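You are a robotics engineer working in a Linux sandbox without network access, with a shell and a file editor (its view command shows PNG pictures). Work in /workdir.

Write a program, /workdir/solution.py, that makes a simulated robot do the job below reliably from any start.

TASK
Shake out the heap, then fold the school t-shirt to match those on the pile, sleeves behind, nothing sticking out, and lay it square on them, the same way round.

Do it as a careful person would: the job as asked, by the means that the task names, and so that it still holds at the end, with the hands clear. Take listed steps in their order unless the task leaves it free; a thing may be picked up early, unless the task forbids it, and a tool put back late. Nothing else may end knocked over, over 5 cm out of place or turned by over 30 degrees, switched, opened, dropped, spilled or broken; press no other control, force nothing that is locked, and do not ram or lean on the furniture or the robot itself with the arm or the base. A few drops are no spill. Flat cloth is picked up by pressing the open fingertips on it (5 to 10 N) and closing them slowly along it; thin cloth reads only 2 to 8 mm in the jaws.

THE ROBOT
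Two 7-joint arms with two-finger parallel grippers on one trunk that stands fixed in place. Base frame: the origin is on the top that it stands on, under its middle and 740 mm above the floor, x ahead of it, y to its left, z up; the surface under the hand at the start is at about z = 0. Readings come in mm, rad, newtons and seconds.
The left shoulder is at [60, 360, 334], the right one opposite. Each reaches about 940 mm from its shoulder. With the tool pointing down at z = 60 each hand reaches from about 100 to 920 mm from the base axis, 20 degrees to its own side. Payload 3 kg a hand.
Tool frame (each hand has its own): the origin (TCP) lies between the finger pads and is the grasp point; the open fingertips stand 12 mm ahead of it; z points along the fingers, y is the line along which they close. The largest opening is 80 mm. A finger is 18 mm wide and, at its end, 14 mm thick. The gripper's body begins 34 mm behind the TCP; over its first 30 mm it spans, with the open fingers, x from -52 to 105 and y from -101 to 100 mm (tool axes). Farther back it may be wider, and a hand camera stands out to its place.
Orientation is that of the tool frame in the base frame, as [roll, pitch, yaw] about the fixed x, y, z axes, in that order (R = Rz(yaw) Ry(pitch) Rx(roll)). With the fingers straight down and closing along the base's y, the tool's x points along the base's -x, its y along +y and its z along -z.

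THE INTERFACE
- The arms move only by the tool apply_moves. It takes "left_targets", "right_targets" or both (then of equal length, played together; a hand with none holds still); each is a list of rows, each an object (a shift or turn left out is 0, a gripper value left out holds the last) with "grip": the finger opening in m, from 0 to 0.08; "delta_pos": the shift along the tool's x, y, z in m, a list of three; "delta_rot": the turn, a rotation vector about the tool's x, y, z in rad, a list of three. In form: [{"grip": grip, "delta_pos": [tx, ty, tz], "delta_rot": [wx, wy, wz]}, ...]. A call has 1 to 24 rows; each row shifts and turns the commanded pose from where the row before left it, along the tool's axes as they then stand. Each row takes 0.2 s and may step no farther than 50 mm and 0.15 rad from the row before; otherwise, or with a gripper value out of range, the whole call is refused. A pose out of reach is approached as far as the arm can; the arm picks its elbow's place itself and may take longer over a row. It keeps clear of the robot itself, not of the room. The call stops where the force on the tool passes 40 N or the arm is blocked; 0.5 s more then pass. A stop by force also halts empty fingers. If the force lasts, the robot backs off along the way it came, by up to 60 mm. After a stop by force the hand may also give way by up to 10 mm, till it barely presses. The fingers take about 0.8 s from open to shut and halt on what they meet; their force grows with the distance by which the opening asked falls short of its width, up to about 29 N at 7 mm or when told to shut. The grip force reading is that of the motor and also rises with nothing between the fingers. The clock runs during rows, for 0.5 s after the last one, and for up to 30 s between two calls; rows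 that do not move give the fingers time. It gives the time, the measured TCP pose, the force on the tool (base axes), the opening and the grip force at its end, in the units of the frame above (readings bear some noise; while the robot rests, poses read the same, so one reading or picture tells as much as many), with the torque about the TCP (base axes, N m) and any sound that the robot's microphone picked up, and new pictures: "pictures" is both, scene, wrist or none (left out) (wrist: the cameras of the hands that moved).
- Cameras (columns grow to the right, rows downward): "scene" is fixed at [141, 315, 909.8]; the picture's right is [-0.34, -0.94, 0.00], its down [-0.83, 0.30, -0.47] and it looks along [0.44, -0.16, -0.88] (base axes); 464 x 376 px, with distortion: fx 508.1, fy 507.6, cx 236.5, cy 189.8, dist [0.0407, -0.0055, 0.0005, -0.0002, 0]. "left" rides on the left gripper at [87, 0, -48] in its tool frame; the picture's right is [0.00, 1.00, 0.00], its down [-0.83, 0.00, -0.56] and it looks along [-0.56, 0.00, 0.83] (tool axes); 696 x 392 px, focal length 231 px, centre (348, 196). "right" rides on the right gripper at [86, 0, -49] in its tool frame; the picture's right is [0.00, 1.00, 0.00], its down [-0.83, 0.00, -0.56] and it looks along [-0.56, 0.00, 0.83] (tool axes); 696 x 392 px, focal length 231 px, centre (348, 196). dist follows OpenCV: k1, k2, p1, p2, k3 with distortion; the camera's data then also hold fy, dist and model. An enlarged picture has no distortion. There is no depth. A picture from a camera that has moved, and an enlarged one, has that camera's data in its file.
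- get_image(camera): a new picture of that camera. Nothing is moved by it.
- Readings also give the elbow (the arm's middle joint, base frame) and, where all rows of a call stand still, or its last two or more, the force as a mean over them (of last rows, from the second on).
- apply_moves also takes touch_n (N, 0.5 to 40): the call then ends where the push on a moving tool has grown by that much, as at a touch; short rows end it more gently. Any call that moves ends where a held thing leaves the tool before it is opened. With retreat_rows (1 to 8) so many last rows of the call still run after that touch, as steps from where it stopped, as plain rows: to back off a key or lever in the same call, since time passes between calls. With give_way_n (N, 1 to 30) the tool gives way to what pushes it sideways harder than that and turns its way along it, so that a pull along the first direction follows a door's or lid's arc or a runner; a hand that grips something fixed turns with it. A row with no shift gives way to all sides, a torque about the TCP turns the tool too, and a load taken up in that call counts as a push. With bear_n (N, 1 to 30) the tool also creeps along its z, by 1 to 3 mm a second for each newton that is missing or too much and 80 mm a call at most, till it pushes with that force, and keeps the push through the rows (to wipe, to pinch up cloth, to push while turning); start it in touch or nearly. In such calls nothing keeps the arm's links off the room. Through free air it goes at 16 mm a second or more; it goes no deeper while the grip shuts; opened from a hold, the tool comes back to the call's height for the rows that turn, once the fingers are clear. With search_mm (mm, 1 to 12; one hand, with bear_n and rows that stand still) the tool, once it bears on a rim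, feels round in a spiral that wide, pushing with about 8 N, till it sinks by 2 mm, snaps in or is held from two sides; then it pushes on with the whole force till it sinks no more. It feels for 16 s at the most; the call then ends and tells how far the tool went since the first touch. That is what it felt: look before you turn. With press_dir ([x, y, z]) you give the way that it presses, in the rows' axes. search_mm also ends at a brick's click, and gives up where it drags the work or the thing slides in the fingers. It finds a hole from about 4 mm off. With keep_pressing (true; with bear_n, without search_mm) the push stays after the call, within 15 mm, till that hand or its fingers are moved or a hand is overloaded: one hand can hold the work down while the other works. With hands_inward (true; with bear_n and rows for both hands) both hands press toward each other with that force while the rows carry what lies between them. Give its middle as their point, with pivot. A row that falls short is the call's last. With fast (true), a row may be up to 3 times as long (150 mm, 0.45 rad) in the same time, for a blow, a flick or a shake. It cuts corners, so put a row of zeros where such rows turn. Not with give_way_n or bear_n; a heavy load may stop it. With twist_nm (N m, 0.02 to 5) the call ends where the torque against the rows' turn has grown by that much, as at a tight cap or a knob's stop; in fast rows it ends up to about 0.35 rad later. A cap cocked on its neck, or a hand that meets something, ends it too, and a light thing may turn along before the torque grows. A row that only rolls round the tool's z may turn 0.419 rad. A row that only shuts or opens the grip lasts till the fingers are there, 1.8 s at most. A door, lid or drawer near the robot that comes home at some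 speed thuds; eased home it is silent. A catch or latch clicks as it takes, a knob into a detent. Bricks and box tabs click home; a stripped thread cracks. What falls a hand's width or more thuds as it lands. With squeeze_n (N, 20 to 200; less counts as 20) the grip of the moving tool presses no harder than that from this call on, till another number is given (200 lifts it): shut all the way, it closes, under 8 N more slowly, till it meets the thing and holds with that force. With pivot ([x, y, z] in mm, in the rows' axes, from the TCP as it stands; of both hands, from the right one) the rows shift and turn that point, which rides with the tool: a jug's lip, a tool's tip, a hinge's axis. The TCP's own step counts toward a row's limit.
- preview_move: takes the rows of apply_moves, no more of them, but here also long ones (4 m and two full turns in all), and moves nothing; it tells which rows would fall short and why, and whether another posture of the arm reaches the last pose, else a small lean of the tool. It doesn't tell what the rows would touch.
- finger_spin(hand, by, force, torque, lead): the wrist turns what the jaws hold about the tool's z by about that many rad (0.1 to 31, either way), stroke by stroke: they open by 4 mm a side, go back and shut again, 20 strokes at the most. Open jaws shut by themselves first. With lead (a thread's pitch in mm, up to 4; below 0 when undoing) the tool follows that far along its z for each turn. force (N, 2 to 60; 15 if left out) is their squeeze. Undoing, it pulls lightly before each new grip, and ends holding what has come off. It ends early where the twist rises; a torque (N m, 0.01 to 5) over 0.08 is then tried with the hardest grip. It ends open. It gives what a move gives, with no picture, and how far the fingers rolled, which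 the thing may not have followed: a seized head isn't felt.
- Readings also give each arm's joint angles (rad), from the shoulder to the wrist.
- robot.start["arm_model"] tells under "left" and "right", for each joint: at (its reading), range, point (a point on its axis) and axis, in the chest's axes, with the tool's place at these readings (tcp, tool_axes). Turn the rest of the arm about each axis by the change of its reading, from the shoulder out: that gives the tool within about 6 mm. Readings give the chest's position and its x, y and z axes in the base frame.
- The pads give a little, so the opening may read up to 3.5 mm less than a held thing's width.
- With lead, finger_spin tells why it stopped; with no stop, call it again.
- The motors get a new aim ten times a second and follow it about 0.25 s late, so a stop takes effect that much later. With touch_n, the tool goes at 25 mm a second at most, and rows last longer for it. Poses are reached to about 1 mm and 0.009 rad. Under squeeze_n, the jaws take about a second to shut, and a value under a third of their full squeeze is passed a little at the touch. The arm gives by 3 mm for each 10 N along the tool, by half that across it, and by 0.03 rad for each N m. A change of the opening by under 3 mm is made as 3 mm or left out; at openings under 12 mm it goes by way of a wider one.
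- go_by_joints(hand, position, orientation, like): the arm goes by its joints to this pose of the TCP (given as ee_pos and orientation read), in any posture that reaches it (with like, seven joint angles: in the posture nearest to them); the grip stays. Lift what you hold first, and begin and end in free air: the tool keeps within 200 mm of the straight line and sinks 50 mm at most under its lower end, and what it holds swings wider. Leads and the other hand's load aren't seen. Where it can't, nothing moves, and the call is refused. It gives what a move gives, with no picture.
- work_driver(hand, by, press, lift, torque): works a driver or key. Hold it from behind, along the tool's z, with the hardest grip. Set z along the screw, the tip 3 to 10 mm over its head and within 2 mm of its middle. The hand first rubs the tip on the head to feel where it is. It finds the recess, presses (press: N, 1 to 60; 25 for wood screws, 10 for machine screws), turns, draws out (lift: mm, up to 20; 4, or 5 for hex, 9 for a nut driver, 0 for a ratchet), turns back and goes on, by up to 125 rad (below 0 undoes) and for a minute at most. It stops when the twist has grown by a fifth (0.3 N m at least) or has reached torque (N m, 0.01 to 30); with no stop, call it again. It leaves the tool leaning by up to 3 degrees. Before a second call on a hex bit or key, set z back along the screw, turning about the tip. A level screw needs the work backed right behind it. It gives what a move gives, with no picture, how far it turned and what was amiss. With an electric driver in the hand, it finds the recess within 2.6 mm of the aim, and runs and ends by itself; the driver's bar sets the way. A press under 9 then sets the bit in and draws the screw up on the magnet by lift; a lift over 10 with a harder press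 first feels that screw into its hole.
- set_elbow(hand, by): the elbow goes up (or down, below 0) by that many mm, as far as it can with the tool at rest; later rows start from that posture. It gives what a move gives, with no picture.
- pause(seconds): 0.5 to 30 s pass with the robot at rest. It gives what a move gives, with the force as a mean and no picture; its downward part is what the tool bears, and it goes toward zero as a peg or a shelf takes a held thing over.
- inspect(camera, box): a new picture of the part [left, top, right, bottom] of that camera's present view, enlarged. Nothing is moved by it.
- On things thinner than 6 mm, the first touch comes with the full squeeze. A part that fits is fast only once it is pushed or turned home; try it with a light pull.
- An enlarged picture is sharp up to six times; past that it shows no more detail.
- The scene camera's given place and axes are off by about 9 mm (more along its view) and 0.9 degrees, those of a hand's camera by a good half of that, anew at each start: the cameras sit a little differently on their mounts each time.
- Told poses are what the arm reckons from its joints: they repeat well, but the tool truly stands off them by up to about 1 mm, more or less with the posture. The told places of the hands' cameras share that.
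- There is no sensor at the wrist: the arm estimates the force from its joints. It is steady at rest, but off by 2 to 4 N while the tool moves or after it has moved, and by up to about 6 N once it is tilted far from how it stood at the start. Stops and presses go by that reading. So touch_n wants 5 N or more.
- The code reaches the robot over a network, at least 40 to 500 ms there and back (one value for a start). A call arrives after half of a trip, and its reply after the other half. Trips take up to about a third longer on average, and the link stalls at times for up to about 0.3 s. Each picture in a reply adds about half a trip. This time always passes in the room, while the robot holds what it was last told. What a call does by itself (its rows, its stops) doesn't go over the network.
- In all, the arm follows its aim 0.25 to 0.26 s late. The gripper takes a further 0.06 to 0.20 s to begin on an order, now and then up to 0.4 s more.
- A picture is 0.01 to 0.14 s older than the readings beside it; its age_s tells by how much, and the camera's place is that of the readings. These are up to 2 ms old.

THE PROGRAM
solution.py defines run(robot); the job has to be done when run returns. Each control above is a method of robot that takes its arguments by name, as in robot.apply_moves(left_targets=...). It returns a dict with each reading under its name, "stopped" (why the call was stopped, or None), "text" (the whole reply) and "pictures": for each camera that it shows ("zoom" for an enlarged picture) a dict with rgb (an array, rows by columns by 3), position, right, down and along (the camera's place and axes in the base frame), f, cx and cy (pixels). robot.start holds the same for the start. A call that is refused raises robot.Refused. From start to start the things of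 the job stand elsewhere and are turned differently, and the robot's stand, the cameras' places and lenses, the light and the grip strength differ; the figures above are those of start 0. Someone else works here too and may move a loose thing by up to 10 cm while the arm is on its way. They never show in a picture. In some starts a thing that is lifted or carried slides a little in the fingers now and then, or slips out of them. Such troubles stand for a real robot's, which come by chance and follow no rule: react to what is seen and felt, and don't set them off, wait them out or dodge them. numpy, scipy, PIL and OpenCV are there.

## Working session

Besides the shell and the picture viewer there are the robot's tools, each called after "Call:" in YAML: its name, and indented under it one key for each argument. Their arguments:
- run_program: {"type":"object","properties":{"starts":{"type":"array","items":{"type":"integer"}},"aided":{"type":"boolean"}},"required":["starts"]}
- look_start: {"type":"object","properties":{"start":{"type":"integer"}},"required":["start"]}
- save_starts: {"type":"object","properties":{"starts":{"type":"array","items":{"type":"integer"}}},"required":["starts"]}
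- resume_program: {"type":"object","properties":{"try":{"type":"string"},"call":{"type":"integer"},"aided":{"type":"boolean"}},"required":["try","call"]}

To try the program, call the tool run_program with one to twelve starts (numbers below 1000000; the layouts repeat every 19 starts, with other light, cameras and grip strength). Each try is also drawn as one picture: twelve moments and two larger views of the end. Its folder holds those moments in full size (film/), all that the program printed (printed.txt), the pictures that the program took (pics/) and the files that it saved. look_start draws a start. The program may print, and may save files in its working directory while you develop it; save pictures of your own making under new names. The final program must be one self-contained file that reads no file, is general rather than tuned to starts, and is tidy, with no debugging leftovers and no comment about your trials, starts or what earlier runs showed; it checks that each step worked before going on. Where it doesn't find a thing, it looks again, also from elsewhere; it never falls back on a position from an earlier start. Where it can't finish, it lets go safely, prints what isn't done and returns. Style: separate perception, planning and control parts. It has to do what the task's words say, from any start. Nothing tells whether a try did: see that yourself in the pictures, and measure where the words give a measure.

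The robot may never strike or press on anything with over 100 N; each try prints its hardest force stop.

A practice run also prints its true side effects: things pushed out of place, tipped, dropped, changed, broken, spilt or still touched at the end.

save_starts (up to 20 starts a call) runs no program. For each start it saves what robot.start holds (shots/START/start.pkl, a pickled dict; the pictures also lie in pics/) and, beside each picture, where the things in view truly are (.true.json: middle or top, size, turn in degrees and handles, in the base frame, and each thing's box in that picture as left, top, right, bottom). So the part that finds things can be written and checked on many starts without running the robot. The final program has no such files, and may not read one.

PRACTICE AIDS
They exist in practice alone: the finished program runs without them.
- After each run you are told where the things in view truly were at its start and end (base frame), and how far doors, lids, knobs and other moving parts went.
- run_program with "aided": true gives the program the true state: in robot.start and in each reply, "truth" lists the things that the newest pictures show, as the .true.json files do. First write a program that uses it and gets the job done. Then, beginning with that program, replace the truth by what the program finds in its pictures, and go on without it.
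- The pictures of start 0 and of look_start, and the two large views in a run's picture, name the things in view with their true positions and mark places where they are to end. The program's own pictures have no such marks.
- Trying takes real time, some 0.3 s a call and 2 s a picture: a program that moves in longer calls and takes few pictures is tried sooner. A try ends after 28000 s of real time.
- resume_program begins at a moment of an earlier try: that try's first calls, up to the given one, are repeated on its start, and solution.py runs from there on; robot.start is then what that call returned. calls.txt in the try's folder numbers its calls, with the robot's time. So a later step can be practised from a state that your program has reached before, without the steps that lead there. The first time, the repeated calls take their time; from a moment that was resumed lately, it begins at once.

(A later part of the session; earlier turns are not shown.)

```bash
cd /workdir; cat src/h_job.py
```

```text
# ------------------------------------------------------------------- the job

LAST_START = 1300.0     # seconds after which a poor fold is no longer begun anew
TIME_ALLOWED = 1900.0   # and after which the job is given up
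SOFT_EDGE = 10.0        # a folded shirt is this much larger than it looks from above


class Job:
    """Looks before every step, and takes the step that the shirt's state calls for."""

    def __init__(self, robot):
        self.room = Room({hand: Arm(robot.start, hand) for hand in HANDS})
        self.hands = Hands(robot, self.room)
        self.where = None       # the middle of the shirt, as last seen or laid
        self.trailed = None     # the point by which it was last shaken, where that came to lie
        self.place = None       # where the hem is to lie for folding
        self.size = None        # length and width of the shirts on the pile
        self.folding = None     # the shirt, while it is being folded
        self.on_pile = False    # whether the shirt may lie on the pile
        self.steps, self.mishaps = [], 0
        self.dice = np.random.default_rng(0)

    def before(self, time):
        return self.hands.reading["time"] < time

    def count(self, steps, since):
        """How often such steps have been taken since another one."""
        return sum(step in steps for step in itertools.takewhile(since.__ne__, self.steps[::-1]))

    def lays(self):
        return self.count(("hem", "shoulders"), since="shake")

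    # Looking

    def survey(self):
        """Find the table, the pile and the heap; the hands look from more places till all are found."""
        room, pictures = self.room, []
        for azimuth in (-0.35, 0.45, 1.3, 0.0, 0.85):
            self.hands.travel({hand: arm.at(azimuth * np.sign(arm.shoulder[1]), 360, 540, 0.5)
                               for hand, arm in room.arms.items()}, dict.fromkeys(HANDS, 80))
            pictures += [self.hands.picture(hand) for hand in HANDS]
            if len(pictures) > 2 and (found := find_things(pictures, room.feet())):
                room.table, room.pile, self.where = found
                return
        raise Trouble("the heap and the pile are not both to be seen")

    def view(self, point, height):
        """Look down on a point; gives the hand that looks, and its picture."""
        hand, key = plan_look(self.room, point, height, self.eyes())
        self.hands.travel({hand: key}, dict.fromkeys(HANDS, 80))
        return hand, self.hands.picture(hand)

    def eyes(self):
        """The hands, first the one on the pile's side, whose camera does the measuring."""
        return sorted(HANDS, key=lambda hand: self.room.arms[hand].radius(self.room.pile.frame.origin))

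    def calibrate(self):
        """Find out how the measuring camera sits, by looking at the print on the pile from several sides."""
        hand, point, sightings = self.eyes()[0], self.room.pile.frame.origin, []
        for key in plan_sightings(self.room, hand, point):
            with contextlib.suppress(Trouble):
                self.hands.travel({hand: key})
                picture = self.hands.picture(hand)
                for patch in find_patches(picture, Map(Frame(point, 0.0), 200), PILE_TOP)[:1]:
                    disc = patch.marks()[0]
                    if len(disc) > 1200:
                        sightings.append((picture, disc.mean(0)))
        if len(sightings) > 2:
            self.hands.mounts[hand] = fit_mount(sightings)

    def look_at_pile(self, z):
        """A close top view of the pile and of whatever touches it."""
        point = self.room.pile.frame.origin
        for attempt in range(3):
            hand, picture = self.view(point, 440 + 50 * attempt)
            patches = find_patches(picture, Map(Frame(point, 0.0), 450, 2), z)
            if patches:
                patch = min(patches, key=lambda patch: norm(patch.centre - point))
                close = self.hands.close_up(hand, picture, patch.ring, z, 80)
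                patches = find_patches(close, Map(Frame(patch.centre, 0.0), 300), z)
            if patches:
                return min(patches, key=lambda patch: norm(patch.centre - point))
        raise Trouble("the pile is not to be seen")

    def measure_pile(self):
        """Find out exactly where the pile is now."""
        pile = find_packet(self.look_at_pile(PILE_TOP - 5))
        if pile is None:
            raise Trouble("the pile is covered")
        moved = norm(pile.box.frame.origin - self.room.pile.frame.origin) > 25
        self.room.pile, self.size = pile.box, pile.box.size + SOFT_EDGE
        if moved or self.place is None:
            self.place = folding_place(self.room, self.size)

    def look(self, z=6.0):
        """A close top view of the shirt."""
        room = self.room

        def allowed(points):
            return ~hidden_by(room.pile, picture, points, z) & (room.table.distance(points) < 120)

        for attempt in range(5):
            hand, picture = self.view(self.where, 440 + 30 * attempt)
            pile = find_pile(find_patches(picture, Map(room.pile.frame, 330, 2), PILE_TOP - 5))
            if pile and attempt == 0 and hand == self.eyes()[0] and norm(pile.frame.origin - room.pile.frame.origin) > 35:
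                self.measure_pile()
                continue
            patches = find_patches(picture, Map(Frame(self.where, 0.0), 900, 3), z, allowed)
            patches = [patch for patch in patches if patch.area > 16000 and room.table.distance(patch.centre) < 30]
            if not patches:
                self.where = SWEET_SPOT + 150 * unit(attempt * 2.1)
                continue
            off, self.where = norm(patches[0].centre - self.where), patches[0].centre
            if off < 110 and patches[0].whole or attempt > 2:
                close = self.hands.close_up(hand, picture, patches[0].ring, z)
                patches = find_patches(close, Map(Frame(self.where, 0.0), 380), z, allowed)
                if patches:
                    return patches[0]
        self.on_pile = True
        raise Trouble("the shirt is not to be seen on the table")

    @contextlib.contextmanager
    def guarded(self):
        """If a step goes wrong, say so and let go, ready to look again."""
        try:
            yield
        except Trouble as trouble:
            print("Looking again:", trouble)
            self.mishaps += 1
            self.hands.set_down()

    # Opening the shirt out

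    def ends_to_take(self, patch):
        """Grips at the outermost points of the cloth or, after a shake, at those that hung lowest.

        The more shakes have failed, the more is left to chance.
        """
        points = np.r_[patch.ring[find_tips(patch)], patch.ring[::40]]
        chance = np.clip(35 * (self.count(["shake"], since="flat") - 1), 0, 170)
        merit = norm(points - (self.trailed if self.steps[-1:] == ["shake"] else patch.centre)) + self.dice.uniform(0, chance, len(points))
        return [(edge_grip(point, inward(patch, point)), -1) for point in points[np.argsort(-merit)]]

    def shake_out(self, choices):
        """Lift the shirt by one point, shake it out and trail it down on the table.

        Each choice is a grip and the side on which it is to end; the first in reach is taken.
        """
        plan = first_plan(plan_trail(self.room, grip, toward) for grip, toward in choices)
        if plan is None:
            raise Trouble("the shirt lies out of reach")
        (hand, keys), = plan[1].items()
        self.steps.append("shake")
        self.trailed = keys[6, :2]
        self.hands.pinch(plan[1])
        self.hands.carry({hand: keys[3:5]})
        self.hands.shake([hand], [0, 0, -110], 3)
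        self.hands.carry({hand: keys[5:6]})
        self.hands.carry({hand: keys[6:7]})
        self.where = (keys[5, :2] + keys[6, :2]) / 2
        self.hands.let_go([hand])

    def put_down(self, ways, step=45.0):
        """Carry the cloth to where it is to lie, let go and stroke its edge down."""
        try:
            self.hands.carry(part(ways, 0, -2), step)
        except FellShort:
            # A wrist that is stretched out straight can get stuck; bent, it comes free.
            bend = [0, 0, 0, 0, 0.2, 0]
            ways = {hand: np.add([shifted(self.hands.pose(hand), up=15), *keys[-3:]], bend) for hand, keys in ways.items()}
            self.hands.carry(part(ways, 0, -2), step)
        self.hands.open(HANDS, 30)
        try:
            self.hands.follow(part(ways, -2), 25)
        except Trouble:
            self.hands.let_go(HANDS)

    def lay(self, ways, frame):
        self.hands.carry(part(ways, -6, -5))
        self.where = frame.world([-180, 0])
        self.put_down(part(ways, -5))

    def spread(self, action, frame, drop):
        """Hang the shirt from two points, pull it taut and lay it out."""
        self.hands.pinch(action)
        self.hands.carry(part(action, 3, 7))
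        width = self.hands.stretch(570) - 28
        self.lay(plan_lay(self.room, self.hands.poses(), frame, width, drop), frame)

    def lay_flat(self, action, frame):
        """Hang the shirt from its hem or its shoulders and lay it out."""
        self.hands.pinch(action)
        self.hands.carry(part(action, 3, 7))
        self.lay(action, frame)

    def open_out(self, patch, shirt):
        """Take the best step that brings the shirt nearer to lying flat and face down."""
        room, neck = self.room, find_neck(patch)
        face = chest_face(patch, neck) if neck else shirt.face() if shirt else 0

        def by_points(points, orders, angle, drop):
            pairs = ([edge_grip(point, inward(patch, point), depth) for point in points] for depth in (26, 52))
            return first_plan(plan_spread(room, [pair[::order] for order in orders], angle, drop) for pair in pairs)

        sleeves, ends = find_sleeves(patch), farthest_pair(patch)
        if shirt:
            sleeves = shirt.hem.world([shirt.sleeve(side) for side in SIDES])
        choices = [("shoulders", neck, lambda: plan_by_shoulders(room, neck, face, self.place, patch), self.lay_flat),
                   ("hem", shirt, lambda: plan_by_hem(room, shirt, face, self.place), self.lay_flat),
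                   ("sleeves", sleeves is not None, lambda: by_points(sleeves, (face,) if shirt and face else SIDES, np.pi, DROP_SLEEVES), self.spread),
                   ("ends", not shirt and norm(ends[0] - ends[1]) > 435 and self.steps[-1:] != ["ends"],
                    lambda: by_points(ends, SIDES, 0.0, DROP_ENDS), self.spread)]
        hem_first = face > 0 or self.steps[-1:] == ["shoulders"] and shirt and not shirt.shows_sides()
        for name, suits, planner, step in sorted(choices, key=lambda choice: not (hem_first and choice[0] == "hem")):
            if suits and self.steps and self.steps[-2:] != [name] * 2 and self.lays() < 7 and (plan := planner()):
                self.steps.append(name)
                return step(*plan[1:])
        crosswise = [(edge_grip(point, inward(patch, point)), -side * face) for point, side in zip(sleeves, SIDES)] if shirt and face else []
        return self.shake_out(crosswise + self.ends_to_take(patch))

    # Folding

    def turn_over(self, plan):
        """Take the cloth and carry it over a fold."""
        if plan is None:
            self.folding = None
            raise Trouble("no room for the fold")
        self.hands.pinch(plan[1])
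        ways = [self.room.leaned_apart(part(plan[1], 3), lean) for lean in (0.0, 0.13, 0.26)]
        self.put_down(self.hands.first_in_reach(ways, 45, -2) or ways[0])

    def fold_line(self, shirt, side):
        """How far from the shirt's axis a side is to be folded; the second fold makes up for the first."""
        half, other = self.size[1] / 2 - 5.5, shirt.edge(-side)
        if other.max() < half + 40:
            half += np.clip((half - np.median(other)) / 2, -8, 8)
        return half

    def can_fold(self, shirt):
        return (all(plan_side_fold(self.room, shirt, side, self.fold_line(shirt, side)) for side in SIDES)
                and plan_half_fold(self.room, shirt, self.size))

    def fold(self, patch):
        """Make the next fold: a side onto the back or, after both, the collar end onto the hem."""
        half, seen = self.size[1] / 2, Shirt(patch, self.folding.hem, self.folding.width)
        packet, stuck = find_packet(patch), self.steps[-7:] == ["fold"] * 7
        if packet and not stuck:
            if self.before(LAST_START) and (faults := packet.faults(self.size)):
                print("Beginning anew:", ", ".join(faults))
                self.folding = None
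                return self.shake_out(self.ends_to_take(patch))
            self.steps.append("fold")
            return self.stack(packet, self.folding.length)
        open_sides = [side for side in SIDES if np.median(seen.edge(side)) > half + 35]
        fit = seen.length > FLAT_LENGTH and not stuck
        shirt = realign(patch, seen, open_sides) if fit else seen
        if not fit or any(np.abs(shirt.edge(side) - half).max() > 30 for side in SIDES if side not in open_sides):
            self.folding = None
            return self.open_out(patch, find_shirt(patch))
        self.folding = shirt
        self.steps.append("fold")
        if not open_sides:
            self.where = shirt.hem.world([-130, 0])
            return self.turn_over(plan_half_fold(self.room, shirt, self.size))
        side = max(open_sides, key=lambda side: shirt.edge(side).max())
        return self.turn_over(plan_side_fold(self.room, shirt, side, self.fold_line(shirt, side)))

    # Laying it on the pile

    def stack(self, packet, length):
        """Hang the packet from its open end and lay it on the pile."""
        self.measure_pile()
        plan = first_plan(plan_lift(replace(self.room, table=self.room.table.grown(more)), packet.box, packet.upper_length(), length)
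                          for more in (0, 10))
        if plan is None:
            self.folding = None
            raise Trouble("no way to lift the shirt onto the pile")
        _, action, drop = plan
        self.hands.pinch(action, one_by_one=True)
        self.hands.carry(part(action, 3, 6), 32)
        ways = [self.room.leaned_apart(part(action, 6), lean) for lean in (0.2, 0.33, 0.1, 0.0)]
        self.hands.carry(self.hands.first_in_reach(ways, 32) or ways[0], 32)
        self.lay_on_pile(plan_lay_on_pile(self.room, self.hands.poses(), packet.box.size[0], drop))

    def lay_on_pile(self, ways):
        way = self.hands.first_in_reach(ways, 30, -2)
        for hand in self.eyes():
            if way is None:
                self.hands.raise_elbow(hand)
                way = self.hands.first_in_reach(ways, 30, -2)
        if way is None:
            raise Trouble("the arms can't reach down onto the pile")
        with contextlib.suppress(Trouble):
            self.hands.follow(part(way, 0, 1), 30)
        self.hands.send("pause", seconds=1.0)
        self.hands.check_hold(HANDS)
        ways = [part(way, 1) for way in [way] + ways]
        self.put_down(self.hands.first_in_reach(ways, 24, -2) or ways[0], 24)
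        self.on_pile = True
        self.steps.append("stack")

    def faults(self):
        """What is amiss with the shirt on the pile."""
        if self.steps[-1] != "stack":
            return ["the shirt is not folded"]
        top = find_packet(self.look_at_pile(PILE_TOP + 12))
        return top.faults_on(self.room.pile) if top else ["the shirt is not folded"]

    def take_off(self):
        """Lift a shirt that has come to lie badly off the pile, to begin anew."""
        pile = self.room.pile.frame
        self.folding, self.on_pile = None, False
        spots = np.roll([(55, 60), (55, -60), (0, 0), (-55, 40), (-55, -40)], -self.mishaps, 0)
        self.shake_out([(Grip(pile.world(spot), pile.angle + np.pi, leeway=1.5, height=PILE_TOP + TOUCH + 12), -1) for spot in spots])
        self.measure_pile()

    def step(self):
        """Look at the shirt on the table and take one step."""
        patch = self.look(10 if self.folding else 6)
        shirt = None if self.folding else find_shirt(patch)
        if self.steps[-1:] == ["shoulders"] and shirt and shirt.face() < 0 and shirt.is_flat(min(5 * self.lays(), 20)) and self.can_fold(shirt):
            self.folding = shirt
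            self.steps.append("flat")
        if self.folding:
            self.fold(patch)
        else:
            self.open_out(patch, shirt)

    def work(self):
        self.survey()
        self.calibrate()
        self.room.table = trim_table(self.room.table, self.view(SWEET_SPOT, 470)[1])
        self.measure_pile()
        while self.mishaps < 20 and self.before(TIME_ALLOWED):
            with self.guarded():
                if not self.on_pile:
                    self.step()
                    continue
                faults = self.faults()
                if not (faults and self.before(LAST_START)):
                    return faults
                print("Beginning anew:", ", ".join(faults))
                self.take_off()
        return ["the shirt is not folded and on the pile"]


def run(robot):
    job = Job(robot)
    try:
        faults = job.work()
    except Trouble as trouble:
        faults = [str(trouble)]
    with contextlib.suppress(Trouble):
        job.hands.set_down()
        job.hands.travel({})
    print("Not done: " + ", ".join(faults) if faults else "Done: the shirt lies folded on the pile.")
```

```bash
cd /workdir; cat src/a_base.py src/c_read.py
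```

```text
"""Shake out a t-shirt, fold it like those on the pile and lay it on them.

Lengths are in mm and angles in rad, in the robot's base frame. The file has
five parts: geometry, perception, planning, control and the job itself.
"""
import contextlib
import functools
import itertools
from dataclasses import dataclass, replace

import cv2
import numpy as np
from scipy import ndimage, optimize, signal, stats
from scipy.spatial.transform import Rotation

HANDS = ("left", "right")


class Trouble(Exception):
    """A step did not work; the job looks again and goes on from what it sees."""


class FellShort(Trouble):
    """An arm could not take the posture that its way asked for."""


# ------------------------------------------------------------------ geometry

def unit(angle):
    return np.stack([np.cos(angle), np.sin(angle)], -1)


def heading(vector):
    vector = np.asarray(vector)
    return np.arctan2(vector[..., 1], vector[..., 0])


def wrap(angle, about=0.0, period=2 * np.pi):
    return (angle - about + period / 2) % period - period / 2 + about


def norm(vector):
    return np.linalg.norm(vector, axis=-1)


@dataclass
class Frame:
    """A place and a heading on the table; local points are (ahead, left)."""
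    origin: np.ndarray
    angle: float

    @property
    def axes(self):
        return unit(self.angle + np.array([0, np.pi / 2]))

    def world(self, points):
        return self.origin + np.asarray(points, float) @ self.axes

    def local(self, points):
        return (np.asarray(points, float) - self.origin) @ self.axes.T


@dataclass
class Box:
    """A rectangle on the table, centred on its frame."""
    frame: Frame
    size: np.ndarray

    def corners(self):
        return self.frame.world(np.array([[1, 1], [-1, 1], [-1, -1], [1, -1]]) * self.size / 2)

    def distance(self, points):
        """Distance from the outline, below zero inside."""
        over = np.abs(self.frame.local(points)) - self.size / 2
        return norm(np.maximum(over, 0)) + np.minimum(over.max(-1), 0)

    def grown(self, by):
        return Box(self.frame, self.size + 2 * by)

    @staticmethod
    def between(frame, low, high):
        low, high = np.asarray(low, float), np.asarray(high, float)
        return Box(Frame(frame.world((low + high) / 2), frame.angle), high - low)


def farthest_pair(patch):
    ring = patch.ring[::2]
    spans = norm(ring[:, None] - ring)
    return ring[list(np.unravel_index(spans.argmax(), spans.shape))]


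def find_sleeves(patch):
    """The sleeve tips of a shirt that lies in a triangle, or None.

    Of the triangle's sides, only the one along the shoulders bulges outward.
    """
    ring = patch.ring
    tips = find_tips(patch)
    if len(tips) < 3 or not 55000 < patch.area < 108000:
        return None
    corners = max(itertools.combinations(tips, 3), key=lambda three: cv2.contourArea(ring[list(three)].astype(np.float32)))
    sides = []
    for first, last in zip(corners, np.roll(corners, -1)):
        stretch = np.roll(ring, -first, 0)[:(last - first) % len(ring)]
        bulge = -Frame(ring[first], heading(ring[last] - ring[first])).local(stretch)[:, 1].mean()
        sides.append((bulge, norm(ring[last] - ring[first]), ring[[first, last]]))
    bulge, length, ends = max(sides, key=lambda side: side[0])
    return ends if bulge > 25 and length > 370 and min(side[1] for side in sides) > 215 else None


HALF_NECK = np.array([(12, 0), (11, 20), (6, 35), (2, 45), (1, 54), (7, 62), (12, 70), (17, 80), (26, 100), (35, 120), (44, 140)], float)
NECKLINE = np.r_[HALF_NECK[:0:-1] * [1, -1], HALF_NECK]


def find_neck(patch):
    """A frame between the tips of the collar that points down the body, if collar and shoulders lie out; else None."""
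    def misfit(values):
        sloped = NECKLINE + 0.1 * np.tanh(values[3]) * np.maximum(np.abs(NECKLINE[:, 1:]) - 54, 0) * [1, 0]
        return np.r_[patch.depth(Frame(values[:2], values[2]).world(sloped)), values[3]]

    if patch.area < 75000:
        return None
    before, after = (np.roll(patch.ring, int(way * 58 / RING_STEP), 0)[::4] for way in (1, -1))
    guesses = np.c_[(before + after) / 2, heading(after - before) + np.pi / 2, np.zeros(len(before))]
    guesses = sorted(guesses, key=lambda guess: np.abs(misfit(guess)[2:-3]).mean())[:8]
    fit = min((optimize.least_squares(misfit, guess, loss="soft_l1", f_scale=2, x_scale=[1, 1, 0.01, 0.1], max_nfev=20)
               for guess in guesses), key=lambda fit: fit.cost)
    fine = np.abs(fit.fun[4:-5]).mean() < 3.7 and fit.fun[2:-3].min() > -8.5 and np.abs(fit.fun).max() < 26
    return Frame(fit.x[:2], wrap(fit.x[2])) if fine else None


def chest_face(patch, neck):
    """+1 if the print shows on the chest below this neck, else -1."""
    marks = neck.local(np.concatenate(patch.marks()))
    return 1 if (np.abs(marks - [140, 0]).max(-1) < 85).sum() * patch.plan.step ** 2 > 80 else -1


FLAT_WIDTH, FULL_LENGTH = 314.0, 428.0
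HALF_SHIRT = np.array([(0, 0), (0, 157), (-255, 157), (-262, 205), (-310, 230), (-385, 160), (-428, 62), (-418, 0)], float)
FLAT_SHIRT = np.concatenate([np.linspace(a, b, 50) * [1, side] for side in (1, -1) for a, b in zip(HALF_SHIRT, HALF_SHIRT[1:])])


@dataclass
class Shirt:
    """A shirt seen from its hem: the frame lies in the middle of the hem and points away from the collar.

    Without a patch it is a shirt as it would lie flat there, to plan ahead with.
    """
    patch: Patch
    hem: Frame
    width: float

    def __post_init__(self):
        self.outline = self.hem.local(self.patch.ring) if self.patch else FLAT_SHIRT
        self.length = -self.outline[:, 0].min()

    def reach(self, side, back):
        """How far the cloth reaches to one side (+1 is left), at these distances from the hem."""
        near = np.abs(self.outline[:, 0] + np.asarray(back, float)[..., None]) < 4
        return np.where(near, side * self.outline[:, 1], 0).max(-1)

    def corner(self, side):
        """The point of the outline that is nearest to a corner of the hem."""
        return self.outline[norm(self.outline - [0, side * self.width / 2]).argmin()]

    def sleeve(self, side):
        """The outer tip of a sleeve."""
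        upper = self.outline[self.outline[:, 0] < -0.62 * self.length]
        return upper[(upper @ [-0.45, side]).argmax()] if len(upper) else self.corner(side)

    def edge(self, side):
        """How far the cloth reaches to one side, from near the hem to near the shoulder."""
        return self.reach(side, np.linspace(35, self.length - 70, 10))

    def end(self, across):
        """Where the cloth ends toward the collar, so far to the left of the axis."""
        return self.outline[np.abs(self.outline[:, 1] - across) < 4, 0].min(initial=0.0)

    def lopsidedness(self):
        """How far the outline lies from its mirror image, on average."""
        return np.abs(self.patch.depth(self.hem.world(self.outline * [1, -1]))).mean()

    def neck(self):
        """How far to the left of the frame's axis the collar lies, midway between its tips."""
        tip = self.outline[self.outline[:, 0].argmin()]
        others = self.outline[np.abs(np.abs(self.outline[:, 1] - tip[1]) - 116) < 20]
        return (tip[1] + others[others[:, 0].argmin(), 1]) / 2 if len(others) else 0.0

    def face(self):
        """+1 if the front is up, -1 if it is down, 0 if the view doesn't tell."""
        disc, letters = (len(points) * self.patch.plan.step ** 2 for points in self.patch.marks())
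        if letters > 250:
            return 1
        return -1 if disc > 400 or self.length > FLAT_LENGTH else 0

    def shows_shoulders(self):
        return self.length > FLAT_LENGTH and all(self.end(self.neck() + 130 * side) < 70 - self.length for side in SIDES)

    def shows_sides(self, leniency=0.0):
        """Whether neither side seam nor sleeve is tucked under."""
        return self.width > 298 - leniency and all(side * self.sleeve(side)[1] > 168 - leniency for side in SIDES)

    def is_flat(self, leniency):
        """Whether it lies straight and at its full size, with both corners of the hem out."""
        short = [416 - self.length, abs(self.neck()) - 16] + [norm(self.corner(side) - [0, side * self.width / 2]) - 25 for side in SIDES]
        return self.shows_shoulders() and self.shows_sides(leniency) and max(short) < leniency


FLAT_LENGTH = 375.0


def fit_hem(patch, frame, width):
    """Fit the hem and the side seams next to it, from a first guess; gives the misfit and the shirt."""
    shape = np.array([(0, y) for y in np.linspace(-0.38, 0.38, 9)]
                     + [(-back, y) for back in np.linspace(40, 190, 6) for y in (-0.5, 0.5)])

    def misfit(values):
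        return patch.depth(Frame(values[:2], values[2]).world(shape * [1, values[3]]))

    fit = optimize.least_squares(misfit, [*frame.origin, frame.angle, width], loss="soft_l1", f_scale=3,
                                 x_scale=[1, 1, 0.005, 1], max_nfev=30)
    return np.abs(fit.fun).mean(), Shirt(patch, Frame(fit.x[:2], wrap(fit.x[2])), fit.x[3])


def find_shirt(patch):
    """The shirt, if its hem lies out at full width, else None. In doubt the hem is the edge far from the robot."""
    fits = []
    for right, left in itertools.permutations(patch.ring[find_tips(patch)], 2):
        frame = Frame((right + left) / 2, heading(left - right) - np.pi / 2)
        if 250 < norm(left - right) < 360 and frame.local(patch.centre)[0] < -110:
            fits.append(fit_hem(patch, frame, norm(left - right)))
    fits = [(misfit, shirt) for misfit, shirt in fits if misfit < 5 and 275 < shirt.width < 345]
    fits = [(misfit + abs(shirt.width - FLAT_WIDTH) / 10 + shirt.lopsidedness() / 3 - np.cos(shirt.hem.angle) / 2, shirt) for misfit, shirt in fits]
    return min(fits, key=lambda fit: fit[0])[1] if fits else None


def realign(patch, shirt, open_sides):
    """The shirt after a fold that may have shifted it.

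    While a side is open, the axis runs from the hem's middle to the collar's; then between the two folded edges.
    """
    hem = shirt.hem
    for _ in range(2):
        view = Shirt(patch, hem, shirt.width)
        backs = np.linspace(35, 220 if open_sides else view.length - 60, 12)
        axis = np.mean([side * (view.reach(side, backs) - shirt.width / 2) for side in open_sides or SIDES], 0)
        slope, middle = stats.siegelslopes(axis, -backs)
        end = view.outline[(view.outline[:, 0] > -60) & (np.abs(view.outline[:, 1] - middle) < 60), 0]
        hem = Frame(hem.world([np.median(end) if len(end) else 0.0, middle]), hem.angle + np.arctan(slope))
    view = Shirt(patch, hem, shirt.width)
    return Shirt(patch, Frame(hem.origin, hem.angle - view.neck() / view.length), shirt.width) if open_sides else view


COLLAR_TO_DISC = 116.0      # from the tips of the collar to the middle of the print's disc


@dataclass
class Packet:
    """A folded shirt that lies front up."""
    patch: Patch
    box: Box        # its body, heading toward the collar

    def __post_init__(self):
        disc, letters = map(self.box.frame.local, self.patch.marks())
        self.disc = disc.mean(0)
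        self.letters = letters[(np.abs(letters - self.disc + [46, 0]) < [20, 52]).all(-1)]

    def upper_length(self):
        """From the fold to the tips of the collar."""
        return self.box.size[0] / 2 + self.disc[0] + COLLAR_TO_DISC

    def excess(self):
        """How far anything sticks out of the sides or of the fold."""
        ring, half = self.box.frame.local(self.patch.ring), self.box.size / 2
        edges = [(way, ring[(ring @ way > 0.5 * half @ np.abs(way)) & (np.abs(ring @ way[::-1]) < 0.85 * half @ np.abs(way[::-1]))])
                 for way in np.array([(0, 1), (0, -1), (-1, 0)])]
        return max((ring @ way).max() - np.median(edge @ way) for way, edge in edges)

    def creases(self):
        """The area of the shadows around the print."""
        colour, plan = log_colour(self.patch.rgb, 1.5), self.patch.plan
        printed = ndimage.binary_dilation(colour[..., 0] > np.median(colour[..., 0][self.patch.mask]) + 0.6, iterations=6)
        chest = (np.abs(self.box.frame.local(plan.points()) - self.disc + [12, 0]) < 68).all(-1) & (self.patch.depths > 10)
        shade = colour[..., 2][chest & ~printed]
        return np.clip((np.median(shade) - shade - 0.15) / 0.25, 0, 1).sum() * plan.step ** 2

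    def print_angle(self):
        """The heading in which the lettering stands."""
        if len(self.letters) < 50:
            return self.box.frame.angle
        return self.box.frame.angle + wrap(heading(np.linalg.eigh(np.cov(self.letters.T))[1][:, 0]), 0, np.pi)

    def faults(self, size):
        """What keeps it from matching folded shirts of this size."""
        length, width = self.box.size - size
        return failed({"too long or too short": -22 < min(length, self.upper_length() - size[0]) and length < 8,
                       "too wide or too narrow": -16 < width < 13, "something sticks out": self.excess() < 13,
                       "collar off the middle": abs(self.disc[1]) < 13, "creased": self.creases() < 900,
                       "not square": self.patch.area > 0.9 * self.box.size.prod()})

    def faults_on(self, pile):
        """What keeps it from lying square on the pile, whose outline merges with its own."""
        disc = pile.frame.local(self.box.frame.world(self.disc))
        return failed({"not on the pile": self.patch.area > 0.94 * pile.size.prod(),
                       "over the pile's edge": pile.distance(self.patch.ring).max() < 25, "something sticks out": self.excess() < 13.5,
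                       "off the pile's middle": abs(disc[0] + COLLAR_TO_DISC - pile.size[0] / 2 - 3) < 22 and abs(disc[1]) < 17,
                       "turned": abs(wrap(self.print_angle() - pile.frame.angle)) < 0.15, "creased": self.creases() < 480})


def failed(checks):
    return [fault for fault, fine in checks.items() if not fine]


def find_packet(patch):
    box = printed_box(patch)
    if box is None or box.size.max() > 300:
        return None
    frame = box.frame
    for _ in range(2):
        ring = frame.local(patch.ring)
        beside = [ring[(np.abs(ring[:, 0]) < 0.36 * box.size[0]) & (side * ring[:, 1] > 0)] for side in (1, -1)]
        slope = np.mean([np.polyfit(*edge.T, 1)[0] for edge in beside])
        frame = Frame(frame.origin, frame.angle + np.arctan(slope))
    ring = frame.local(patch.ring)
    high, low = ([sign * np.percentile(sign * ring[(np.abs(ring[:, 1 - k]) < 0.38 * box.size[1 - k]) & (sign * ring[:, k] > 0), k], 75)
                  for k in (0, 1)] for sign in (1, -1))
    return Packet(patch, Box.between(frame, low, high))
```

```bash
cd /workdir; cat src/e_plan.py; cat dev/hooks.py dev/trace.py exp/e50.py exp/e49.py
```

```text
# An action gives each working hand its key poses: over the cloth, down on it, shut on it,
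# the way that it carries the cloth, and last its two poses after letting go.

HANG_ONE = 570.0                        # height at which the shirt hangs free from one point
DROP_ENDS, DROP_SLEEVES, DROP_HEM, DROP_SHOULDERS = 385.0, 325.0, 425.0, 385.0     # how far it hangs down from two points
SWEET_SPOT = np.array([400.0, 0.0])     # where both hands work most easily
SIDES = (1, -1)                         # left and right


@dataclass
class Grip:
    """Where the fingers are to meet, and the heading in which the outer one scoops."""
    point: np.ndarray
    inward: float
    leeway: float = 0.8
    opening: float = 40.0
    height: float = TOUCH

    def starts(self):
        """The ways to take it, as (cost, first three key poses)."""
        offsets = np.linspace(-self.leeway, self.leeway, 2 * int(np.ceil(self.leeway / 0.27)) + 1)
        for offset, flip in itertools.product(offsets, (0, np.pi)):
            closing = self.inward + offset
            yaw, open_at = closing - np.pi / 2 + flip, self.point - unit(closing) * self.opening / 2
            yield 14 * abs(offset), [pose(open_at, self.height + HOVER, yaw), pose(open_at, self.height, yaw), pose(self.point, self.height, yaw)]


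def part(action, first, last=None):
    return {hand: keys[first:last] for hand, keys in action.items()}


def opening_for(keys):
    return 2 * norm(keys[2, :2] - keys[1, :2])


def edge_grip(point, direction, depth=26.0, **more):
    return Grip(point + depth * unit(direction), direction, **more)


def side_grip(frame, point, side, **more):
    """A grip straight in from the left or right edge of cloth that lies along a frame."""
    return edge_grip(frame.world(point), frame.angle - side * np.pi / 2, **more)


def risen(key):
    return shifted(key, up=HOVER)


def best_plan(plans):
    return max(filter(None, plans), key=lambda plan: plan[0], default=None)


def first_plan(plans):
    return next(filter(None, plans), None)


def places(room, footprint, angles, pinches=(), count=60):
    """Frames in which a footprint lies free and given (hand, point)s are in easy reach, best first."""
    ticks = np.arange(-300, 301, 15)
    shifts = np.stack(np.meshgrid(ticks, ticks), -1).reshape(-1, 2)
    found = []
    for cost, angle in angles:
        turned = Frame(np.zeros(2), angle)
        origins = SWEET_SPOT + shifts - turned.world(np.mean(footprint, 0))
        spare = room.free(origins[:, None] + turned.world(footprint)).min(-1)
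        for hand, point in pinches:
            points = origins + turned.world(point)
            spare = np.min([spare, room.arms[hand].radius(points) - 275, room.free(points) - 45,
                            -room.table.distance(points) - 75], 0)
        merit = np.minimum(spare, 25) - cost - 0.03 * norm(shifts)
        found += [(merit[k], Frame(origins[k], angle)) for k in np.argsort(-merit)[:150]]
    frames = []
    for _, frame in sorted(found, key=lambda pair: -pair[0]):
        if all(norm(frame.origin - f.origin) + 200 * abs(frame.angle - f.angle) > 22 for f in frames):
            frames.append(frame)
            yield frame
            if len(frames) == count:
                return


def around(angle, most=0.6):
    return [(25 * abs(offset), angle + offset) for offset in np.arange(-most, most + 0.01, 0.15)]


def plan_trail(room, grip, toward):
    """Lift the shirt by one point, so that it hangs out, and trail it down toward the left (+1) or right."""
    footprint = [(x, y) for x in (0, -130, -260, -390, -500) for y in (-85, 85)]
    plans = []
    for hand in HANDS:
        if not 275 < room.arms[hand].radius(grip.point) < 780:
            continue
        first, last = HANDS[::toward]
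        pinches = [(first, (0, 0)), (last, (-470, 80)), (last, (-470, -80))]
        for frame in places(room, footprint, around(toward * np.pi / 2), pinches, count=8):
            start, end = frame.world([-HANG_ONE + 20, 0]), frame.origin
            options = []
            for cost, keys in grip.starts():
                lifted = pose(grip.point, 480, keys[0][3]) if grip.height > PILE_TOP else pose((2 * grip.point + SWEET_SPOT) / 3, 300, keys[0][3])
                for yaw in wrap(frame.angle + np.arange(4) * np.pi / 2, keys[0][3]):
                    way = [lifted, pose((start + SWEET_SPOT) / 2, HANG_ONE, yaw), pose(start, HANG_ONE - 20, yaw), pose(end, 28, yaw)]
                    options.append((cost + 2 * abs(yaw - keys[0][3]), keys + way + [risen(way[-1])]))
            plans.append(room.choose({hand: options}))
            if plans[-1]:
                break
    return best_plan(plans)


def stroked(key, toward, by, up=12.0):
    """Key poses in which the opened fingers stroke on over a turned-up edge, to lay it down, and rise."""
    swept = shifted(key, by * unit(heading(toward)), up)
    return [swept, risen(swept)]


def lay_keys(frame, across, yaw, drop, inset=0.0):
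    """One hand's way from where the shirt hangs free to where it is laid; the lower end is dragged a little."""
    keys = [pose(frame.world([x, across]), z, yaw) for x, z in ((-drop - 20, drop + 35), (-drop + 60, drop - 45), (-130, 145))]
    down, closing = pose(frame.world([0, across - np.sign(across) * inset]), 24, yaw), unit(yaw + np.pi / 2)
    return keys + [down] + stroked(down, closing * np.sign(closing @ (down[:2] - frame.world([-150, 0]))), 20)


def plan_hang(room, grips, frame, width, drop, inset=0.0):
    """Lift the shirt by two points, the first ending on the frame's left, and lay it in that frame."""
    span, middle = grips[0].point - grips[1].point, (grips[0].point + grips[1].point) / 2
    hang = frame.world([-0.7 * drop, 0])
    plans = []
    for hands in (HANDS, HANDS[::-1]):
        natural = -np.pi / 2 + np.pi * (hands != HANDS)
        first, last = wrap(heading(span) + natural), wrap(frame.angle + np.pi / 2 + natural)
        if max(abs(first), abs(last)) > 2.1:
            continue
        turn, options = last - first, {}
        for hand, grip, side in zip(hands, grips, SIDES):
            options[hand] = []
            for cost, keys in grip.starts():
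                carried = keys[0][3] + turn
                for extra in [0.0] + [wrap(frame.angle + flip - carried) for flip in (0, np.pi)]:
                    way = [pose(middle + (hang - middle) * t + side * unit(heading(span) + turn * t) * norm(span) / 2,
                                z, keys[0][3] + (turn + extra) * t)
                           for t, z in ((0, 110), (0.3, 270), (0.65, 400), (1, drop + 60))]
                    way += lay_keys(frame, side * width / 2, carried + extra, drop, inset)
                    options[hand].append((cost + 3 * abs(extra), keys + way))
        plan = room.choose(options)
        plans.append(plan and (plan[0] - 4 * abs(turn), plan[1]))
    return best_plan(plans)


def plan_spread(room, pairs, angle, drop):
    """Hang the shirt from one of these pairs of grips and lay it out along a heading; gives the action and its frame."""
    away = np.cos(angle) > 0
    footprint = [(x, side * y) for x, y in ((20, 235 if away else 185), (-150, 170), (-0.9 * drop, 165)) for side in SIDES]
    pinches = [(hand, (x, side * np.cos(angle) * y)) for x, y in ((-275, 140), (0, 225))[:1 + away] for hand, side in zip(HANDS, SIDES)]
    width = max(norm(pairs[0][0].point - pairs[0][1].point), 440)
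    for frame in places(room, footprint, around(angle), pinches, count=14):
        plan = best_plan(plan_hang(room, pair, frame, width, drop, inset=0 if away else 50) for pair in pairs)
        if plan:
            return *plan, frame, drop
    return None


def plan_lay(room, holding, frame, width, drop):
    """The way down for a shirt that hangs from both hands, as near to the frame as they can."""
    across = frame.local([holding[hand][:2] for hand in HANDS])[:, 1]
    sides = np.sign(across - across.mean())
    for back, inset, narrower in sorted(itertools.product((0, 15, 30, 60, 100), (0, 20, 40, 70), (0, 50, 150)), key=lambda c: 2 * c[0] + c[1] + c[2]):
        nearer = Frame(frame.world([-back, 0]), frame.angle)
        plan = room.choose({hand: [(0.0, [holding[hand]] + lay_keys(nearer, side * (width - narrower) / 2, holding[hand][3], drop, inset))]
                            for hand, side in zip(HANDS, sides)})
        if plan:
            return plan[1]
    raise Trouble("no room to lay the shirt down")


def plan_set_down(room, poses, holding):
    """Ways to lower what hangs from the hands, if possible over the free middle of the table."""
    held = np.mean([poses[hand] for hand in holding], 0)
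    for share in (1.0, 0.7, 0.4) if held[2] > CRUISE else ():
        moved = {hand: shifted(here, share * (SWEET_SPOT + [0, 60] - held[:2])) for hand, here in poses.items()}
        plan = room.choose({hand: [(0.0, [poses[hand], key, at_height(key, 45 if hand in holding else key[2])])] for hand, key in moved.items()})
        if plan:
            return plan[1]
    floors = {hand: 45 + PILE_TOP * (room.pile.distance(poses[hand][:2]) < 110) for hand in holding}
    return {hand: [at_height(poses[hand], min(poses[hand][2], floors[hand]))] for hand in holding}


def plan_look(room, point, height, hands):
    """A pose from which one hand's camera looks down on a point; the first of the hands that is near enough."""
    for hand in sorted(hands, key=lambda hand: max(room.arms[hand].radius(point), 640)):
        arm = room.arms[hand]
        for radius in np.arange(max(arm.radius(point) + 40, 300), 280, -20):
            key = arm.at(arm.azimuth(point), radius, height, 0.45)
            if arm.reach_slack(key) > 35 and room.choose({hand: [(0.0, [key, key])]}):
                return hand, key
    raise Trouble("no pose to look from")


def plan_sightings(room, hand, point):
    """Poses from which a hand's camera sees a point from different sides and heights."""
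    arm = room.arms[hand]
    keys = [shifted(arm.at(arm.azimuth(point) + aside, arm.radius(point) + out, z, lean), turn=turn)
            for aside, out, z, turn, lean in ((0.0, 90, 250, 0.0, 0.5), (0.45, 110, 390, -1.5, 0.0), (0.0, 60, 440, 0.0, 0.45),
                                              (-0.45, 110, 400, 1.4, 0.0), (0.0, 170, 420, 2.4, -0.2))]
    return [key for key in keys if room.choose({hand: [(0.0, [key, key])]})]


# dev hooks
import builtins, pickle, time, traceback, os
np.set_printoptions(precision=1, suppress=True, linewidth=200)
T0=time.time()
def log(*a):
    with open('log.txt','a') as f: builtins.print(*a,file=f)
class Spy:
    def __init__(s,robot): s.r=robot; s.start=robot.start; s.Refused=robot.Refused; s.n=0; s.truth={}; s.note(robot.start)
    def note(s,r):
        for t in r.get('truth') or []:
            k=t['name']
            if k.startswith('folded'): k+=' top' if t['centre'][2]>30 else ' low'
            s.truth['shirt' if 'own_corners' in t else k]=t
    def __getattr__(s,name):
        def f(**kw):
            r=getattr(s.r,name)(**kw); s.n+=1; s.note(r)
            if name=='preview_move': log('   ',r['text'][:300].replace('\n','|')); return r
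            if name not in('get_image','inspect'):
                hs=[h for h in HANDS if h+'_targets' in kw or kw.get('hand')==h]
                log(f"#{s.n} {name[:5]} {[k for k in kw if 'targets' not in k and k not in('position','orientation','like')] or ''} t={r['time']:.0f}/{time.time()-T0:.0f}",*[f"{h[0]}:{np.round(r[h+'_ee_pos']).astype(int)} F{np.round(r[h+'_wrist_force']).astype(int)} w{r[h+'_grip_width']} q{np.round(r[h+'_joint angles'],1) if abs(r[h+'_joint angles'][2])>0.9 or 'approach' in r['text'] else ''}" for h in hs],(r['stopped'] or '')[:150],*[l[:200] for l in r['text'].split('\n') if 'approach' in l])
            return r
        return f
def keep(name,patch,spy,**more):
    pickle.dump(dict(origin=patch.plan.frame.origin,half=patch.plan.half,step=patch.plan.step,rgb=np.clip(patch.rgb,0,255).astype('u1'),mask=np.packbits(patch.mask),truth=dict(spy.truth),call=spy.n,**more),open(name+'.pkl','wb'))
def resumed(robot,k=16):
    if 'arm_model' not in robot.start:
        st=pickle.load(open(f'/workdir/shots/{k}/start.pkl','rb'))
        for key in ('arm_model','chest axes','chest position'): robot.start[key]=st[key]
    return Spy(robot)
def shirt(spy):
    t=spy.truth.get('shirt')
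    if t: log('   shirt',t['own_corners'],'neck',t['neck'],'open',t['lies_open'],'top',t['top_z'],'c',t['centre'],[(k[-3:],v['centre'][:2],v.get('turn')) for k,v in spy.truth.items() if k.startswith('folded')])
def snap(name,picture,centre,half,z,step=1.0):
    rgb,_=Map(Frame(np.array(centre,float),0.0),half,step).draw(picture,z); cv2.imwrite(name+'.png',np.clip(rgb,0,255).astype('u1')[::-1,::-1,::-1])
def variant():
    k=0
    while True:
        try: os.mkdir(f'/workdir/tmp/var{k}'); log('VARIANT',k); return k
        except FileExistsError: k+=1
def job_from(spy,folder,view):
    d=pickle.load(open(f'/workdir/runs/{folder}/{view}.pkl','rb')); r=d['room']; job=Job(spy)
    job.room.table=Box(Frame(r[0],r[1]),r[2]); job.room.pile=Box(Frame(r[3],r[4]),r[5]); job.size=r[5]+SOFT_EDGE; job.steps=list(d['steps'])
    n=d['rgb'].shape[0]; p=Patch(Map(Frame(d['origin'],0.0),d['half'],d['step']),d['rgb'].astype('f4'),np.unpackbits(d['mask'])[:n*n].reshape(n,n).astype(bool),True)
    job.where=p.centre; job.place=Frame(np.array([570.,0]),0.); spy.truth.update(d['truth']); job.hands.mounts.update(d.get('mounts',{})); return job,p
def local_truth(spy,frame,tag):
    t=spy.truth['shirt']; P=np.array(t['own_corners']+[t['neck'],t['centre']],float)
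    log('  ',tag,*[f"{n}{np.round(np.r_[frame.local(q[:2]),q[2]]).astype(int)}" for n,q in zip(('H0','H1','S2','S3','N','C'),P)],'top',t['top_z'])
_run=run
def run(robot):
    spy=Spy(robot) if 'arm_model' in robot.start else resumed(robot); count=[0]; depth=[0]
    global print
    def print(*a): builtins.print(*a); log('PRINT',*a)
    def wrap_look(name):
        old=getattr(Job,name)
        def f(self,*a):
            p=old(self,*a); k=count[0]; count[0]+=1
            keep(f'v{k:02d}',p,spy,steps=list(self.steps),kind=name,mounts=self.hands.mounts,room=(self.room.table.frame.origin,self.room.table.frame.angle,self.room.table.size,self.room.pile.frame.origin,self.room.pile.frame.angle,self.room.pile.size))
            name=='look_at_pile' and 'shirt' in spy.truth and self.on_pile and local_truth(spy,self.room.pile.frame,'ONPILE')
            log(f'LOOK v{k:02d} {name}{a} call {spy.n} t={self.hands.reading["time"]:.0f} after {self.steps[-1:]} area {p.area:.0f}'); shirt(spy)
            try:
                s=find_shirt(p); q=find_packet(p)
                if s: log(f'   SHIRT hem {s.hem.origin} {s.hem.angle:.2f} w {s.width:.0f} L {s.length:.0f} face {s.face()} flat {s.is_flat(0)} corners {[round(norm(s.corner(q)-[0,q*s.width/2])) for q in SIDES]} neck {s.neck():.0f} sleeves {s.sleeve(1)} {s.sleeve(-1)}')
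                if q: log(f'   PACKET {q.box.frame.origin} {np.degrees(q.box.frame.angle):.1f} {q.box.size} excess {q.excess():.0f} crease {q.creases():.0f} disc {q.disc} fill {p.area/q.box.size.prod():.2f}',self.size is not None and q.faults(self.size))
            except Exception: log(traceback.format_exc())
            return p
        setattr(Job,name,f)
    wrap_look('look'); wrap_look('look_at_pile')
    def wrap_fn(name,show):
        old=globals()[name]
        def f(*a,**k):
            t=time.time(); depth[0]+=1
            try: r=old(*a,**k)
            finally: depth[0]-=1
            if not depth[0]: log(f'   {name} {time.time()-t:.1f}s',r and show(r))
            return r
        globals()[name]=f
    wrap_fn('folding_place',lambda q:(q.origin,round(q.angle,2))); wrap_fn('plan_lay_on_pile',len); wrap_fn('plan_half_fold',lambda r:(round(r[0]),{h:k[[2,-3],:2].round().tolist() for h,k in r[1].items()},'drag',r[2],'fold',round(r[3]))); wrap_fn('find_neck',lambda q:(q.origin,round(q.angle,2))); wrap_fn('plan_lift',lambda r:(round(r[0]),{h:k[2] for h,k in r[1].items()},r[2]))
    wrap_fn('plan_side_fold',lambda r:(round(r[0]),{h:k[2] for h,k in r[1].items()})); wrap_fn('plan_spread',lambda r:(r[2].origin,round(r[2].angle,2))); wrap_fn('realign',lambda r:(r.hem.origin,round(r.hem.angle,2),round(r.length),r.reach(1,np.arange(20,400,40)),r.reach(-1,np.arange(20,400,40))))
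    for nm in ('lay_flat','spread'):
        def mk(old,nm):
            def f(self,a,fr,*m): log('   STEP',self.steps[-1],fr.origin,round(fr.angle,2),{h:np.round(self.room.arms[h].eased(k[2]),2) for h,k in a.items()}); return old(self,a,fr,*m)
            return f
        setattr(Job,nm,mk(getattr(Job,nm),nm))
    old_cf=Hands.could_follow
    def cf(self,paths,step): r=old_cf(self,paths,step); r or log('   PREVIEW',r,{h:np.round(k[min(1,len(k)-1)],2).tolist() for h,k in paths.items()}); return r
    Hands.could_follow=cf
    old_put=Job.put_down
    def put(self,ways,*a):
        if a==(24,) and spy.truth:
            spy.get_image(camera='left')
            local_truth(spy,self.room.pile.frame,'HANGING')
        return old_put(self,ways,*a)
    Job.put_down=put
    old_line=Job.fold_line
    def fl(self,s,side): r=old_line(self,s,side); log('   LINE',side,r,'edges',s.edge(1),s.edge(-1)); return r
    Job.fold_line=fl
    try: (globals().get('main') or _run)(spy)
    except Exception: log(traceback.format_exc())
    log('END')
class Stop(Exception): pass
def limited(hard):
    old=Job.step
    def f(self):
        if self.hands.reading['time']>hard: raise Stop()
        return old(self)
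    Job.step=f
def main(spy):
    limited(840)
    k=variant(); left=[1]
    name=('faults','faults_on')[k%3>0]; old=getattr(Packet,name)
    def forced(self,*a):
        r=old(self,*a)
        if left[0] and traceback.extract_stack()[-2].name in('fold','faults'):
            left[0]=0; return r+['forced']
        return r
    setattr(Packet,name,forced)
    _run(spy)
class Stop(Exception): pass
def limited(hard):
    old=Job.step
    def f(self):
        if self.hands.reading['time']>hard: raise Stop()
        return old(self)
    Job.step=f
def main(spy):
    global TIME_ALLOWED, SPREAD, RELEASE
    TIME_ALLOWED=400; limited(420)
    k=variant()
    SPREAD=(2.0,6.0)[k%2]; RELEASE=((35,30),(50,42))[k//2%2]
    log('SPREAD',SPREAD,'RELEASE',RELEASE)
    old=Hands.open
    def op(self,hands,w):
        if JOB[0].on_pile: spy.get_image(camera='right'); local_truth(spy,JOB[0].room.pile.frame,'LAID')
        old(self,hands,w)
    Hands.open=op
    JOB=[]; oi=Job.__init__
    def ini(self,r): oi(self,r); JOB.append(self)
    Job.__init__=ini
    def no(self): raise Stop()
    Job.take_off=no
    _run(spy)
```

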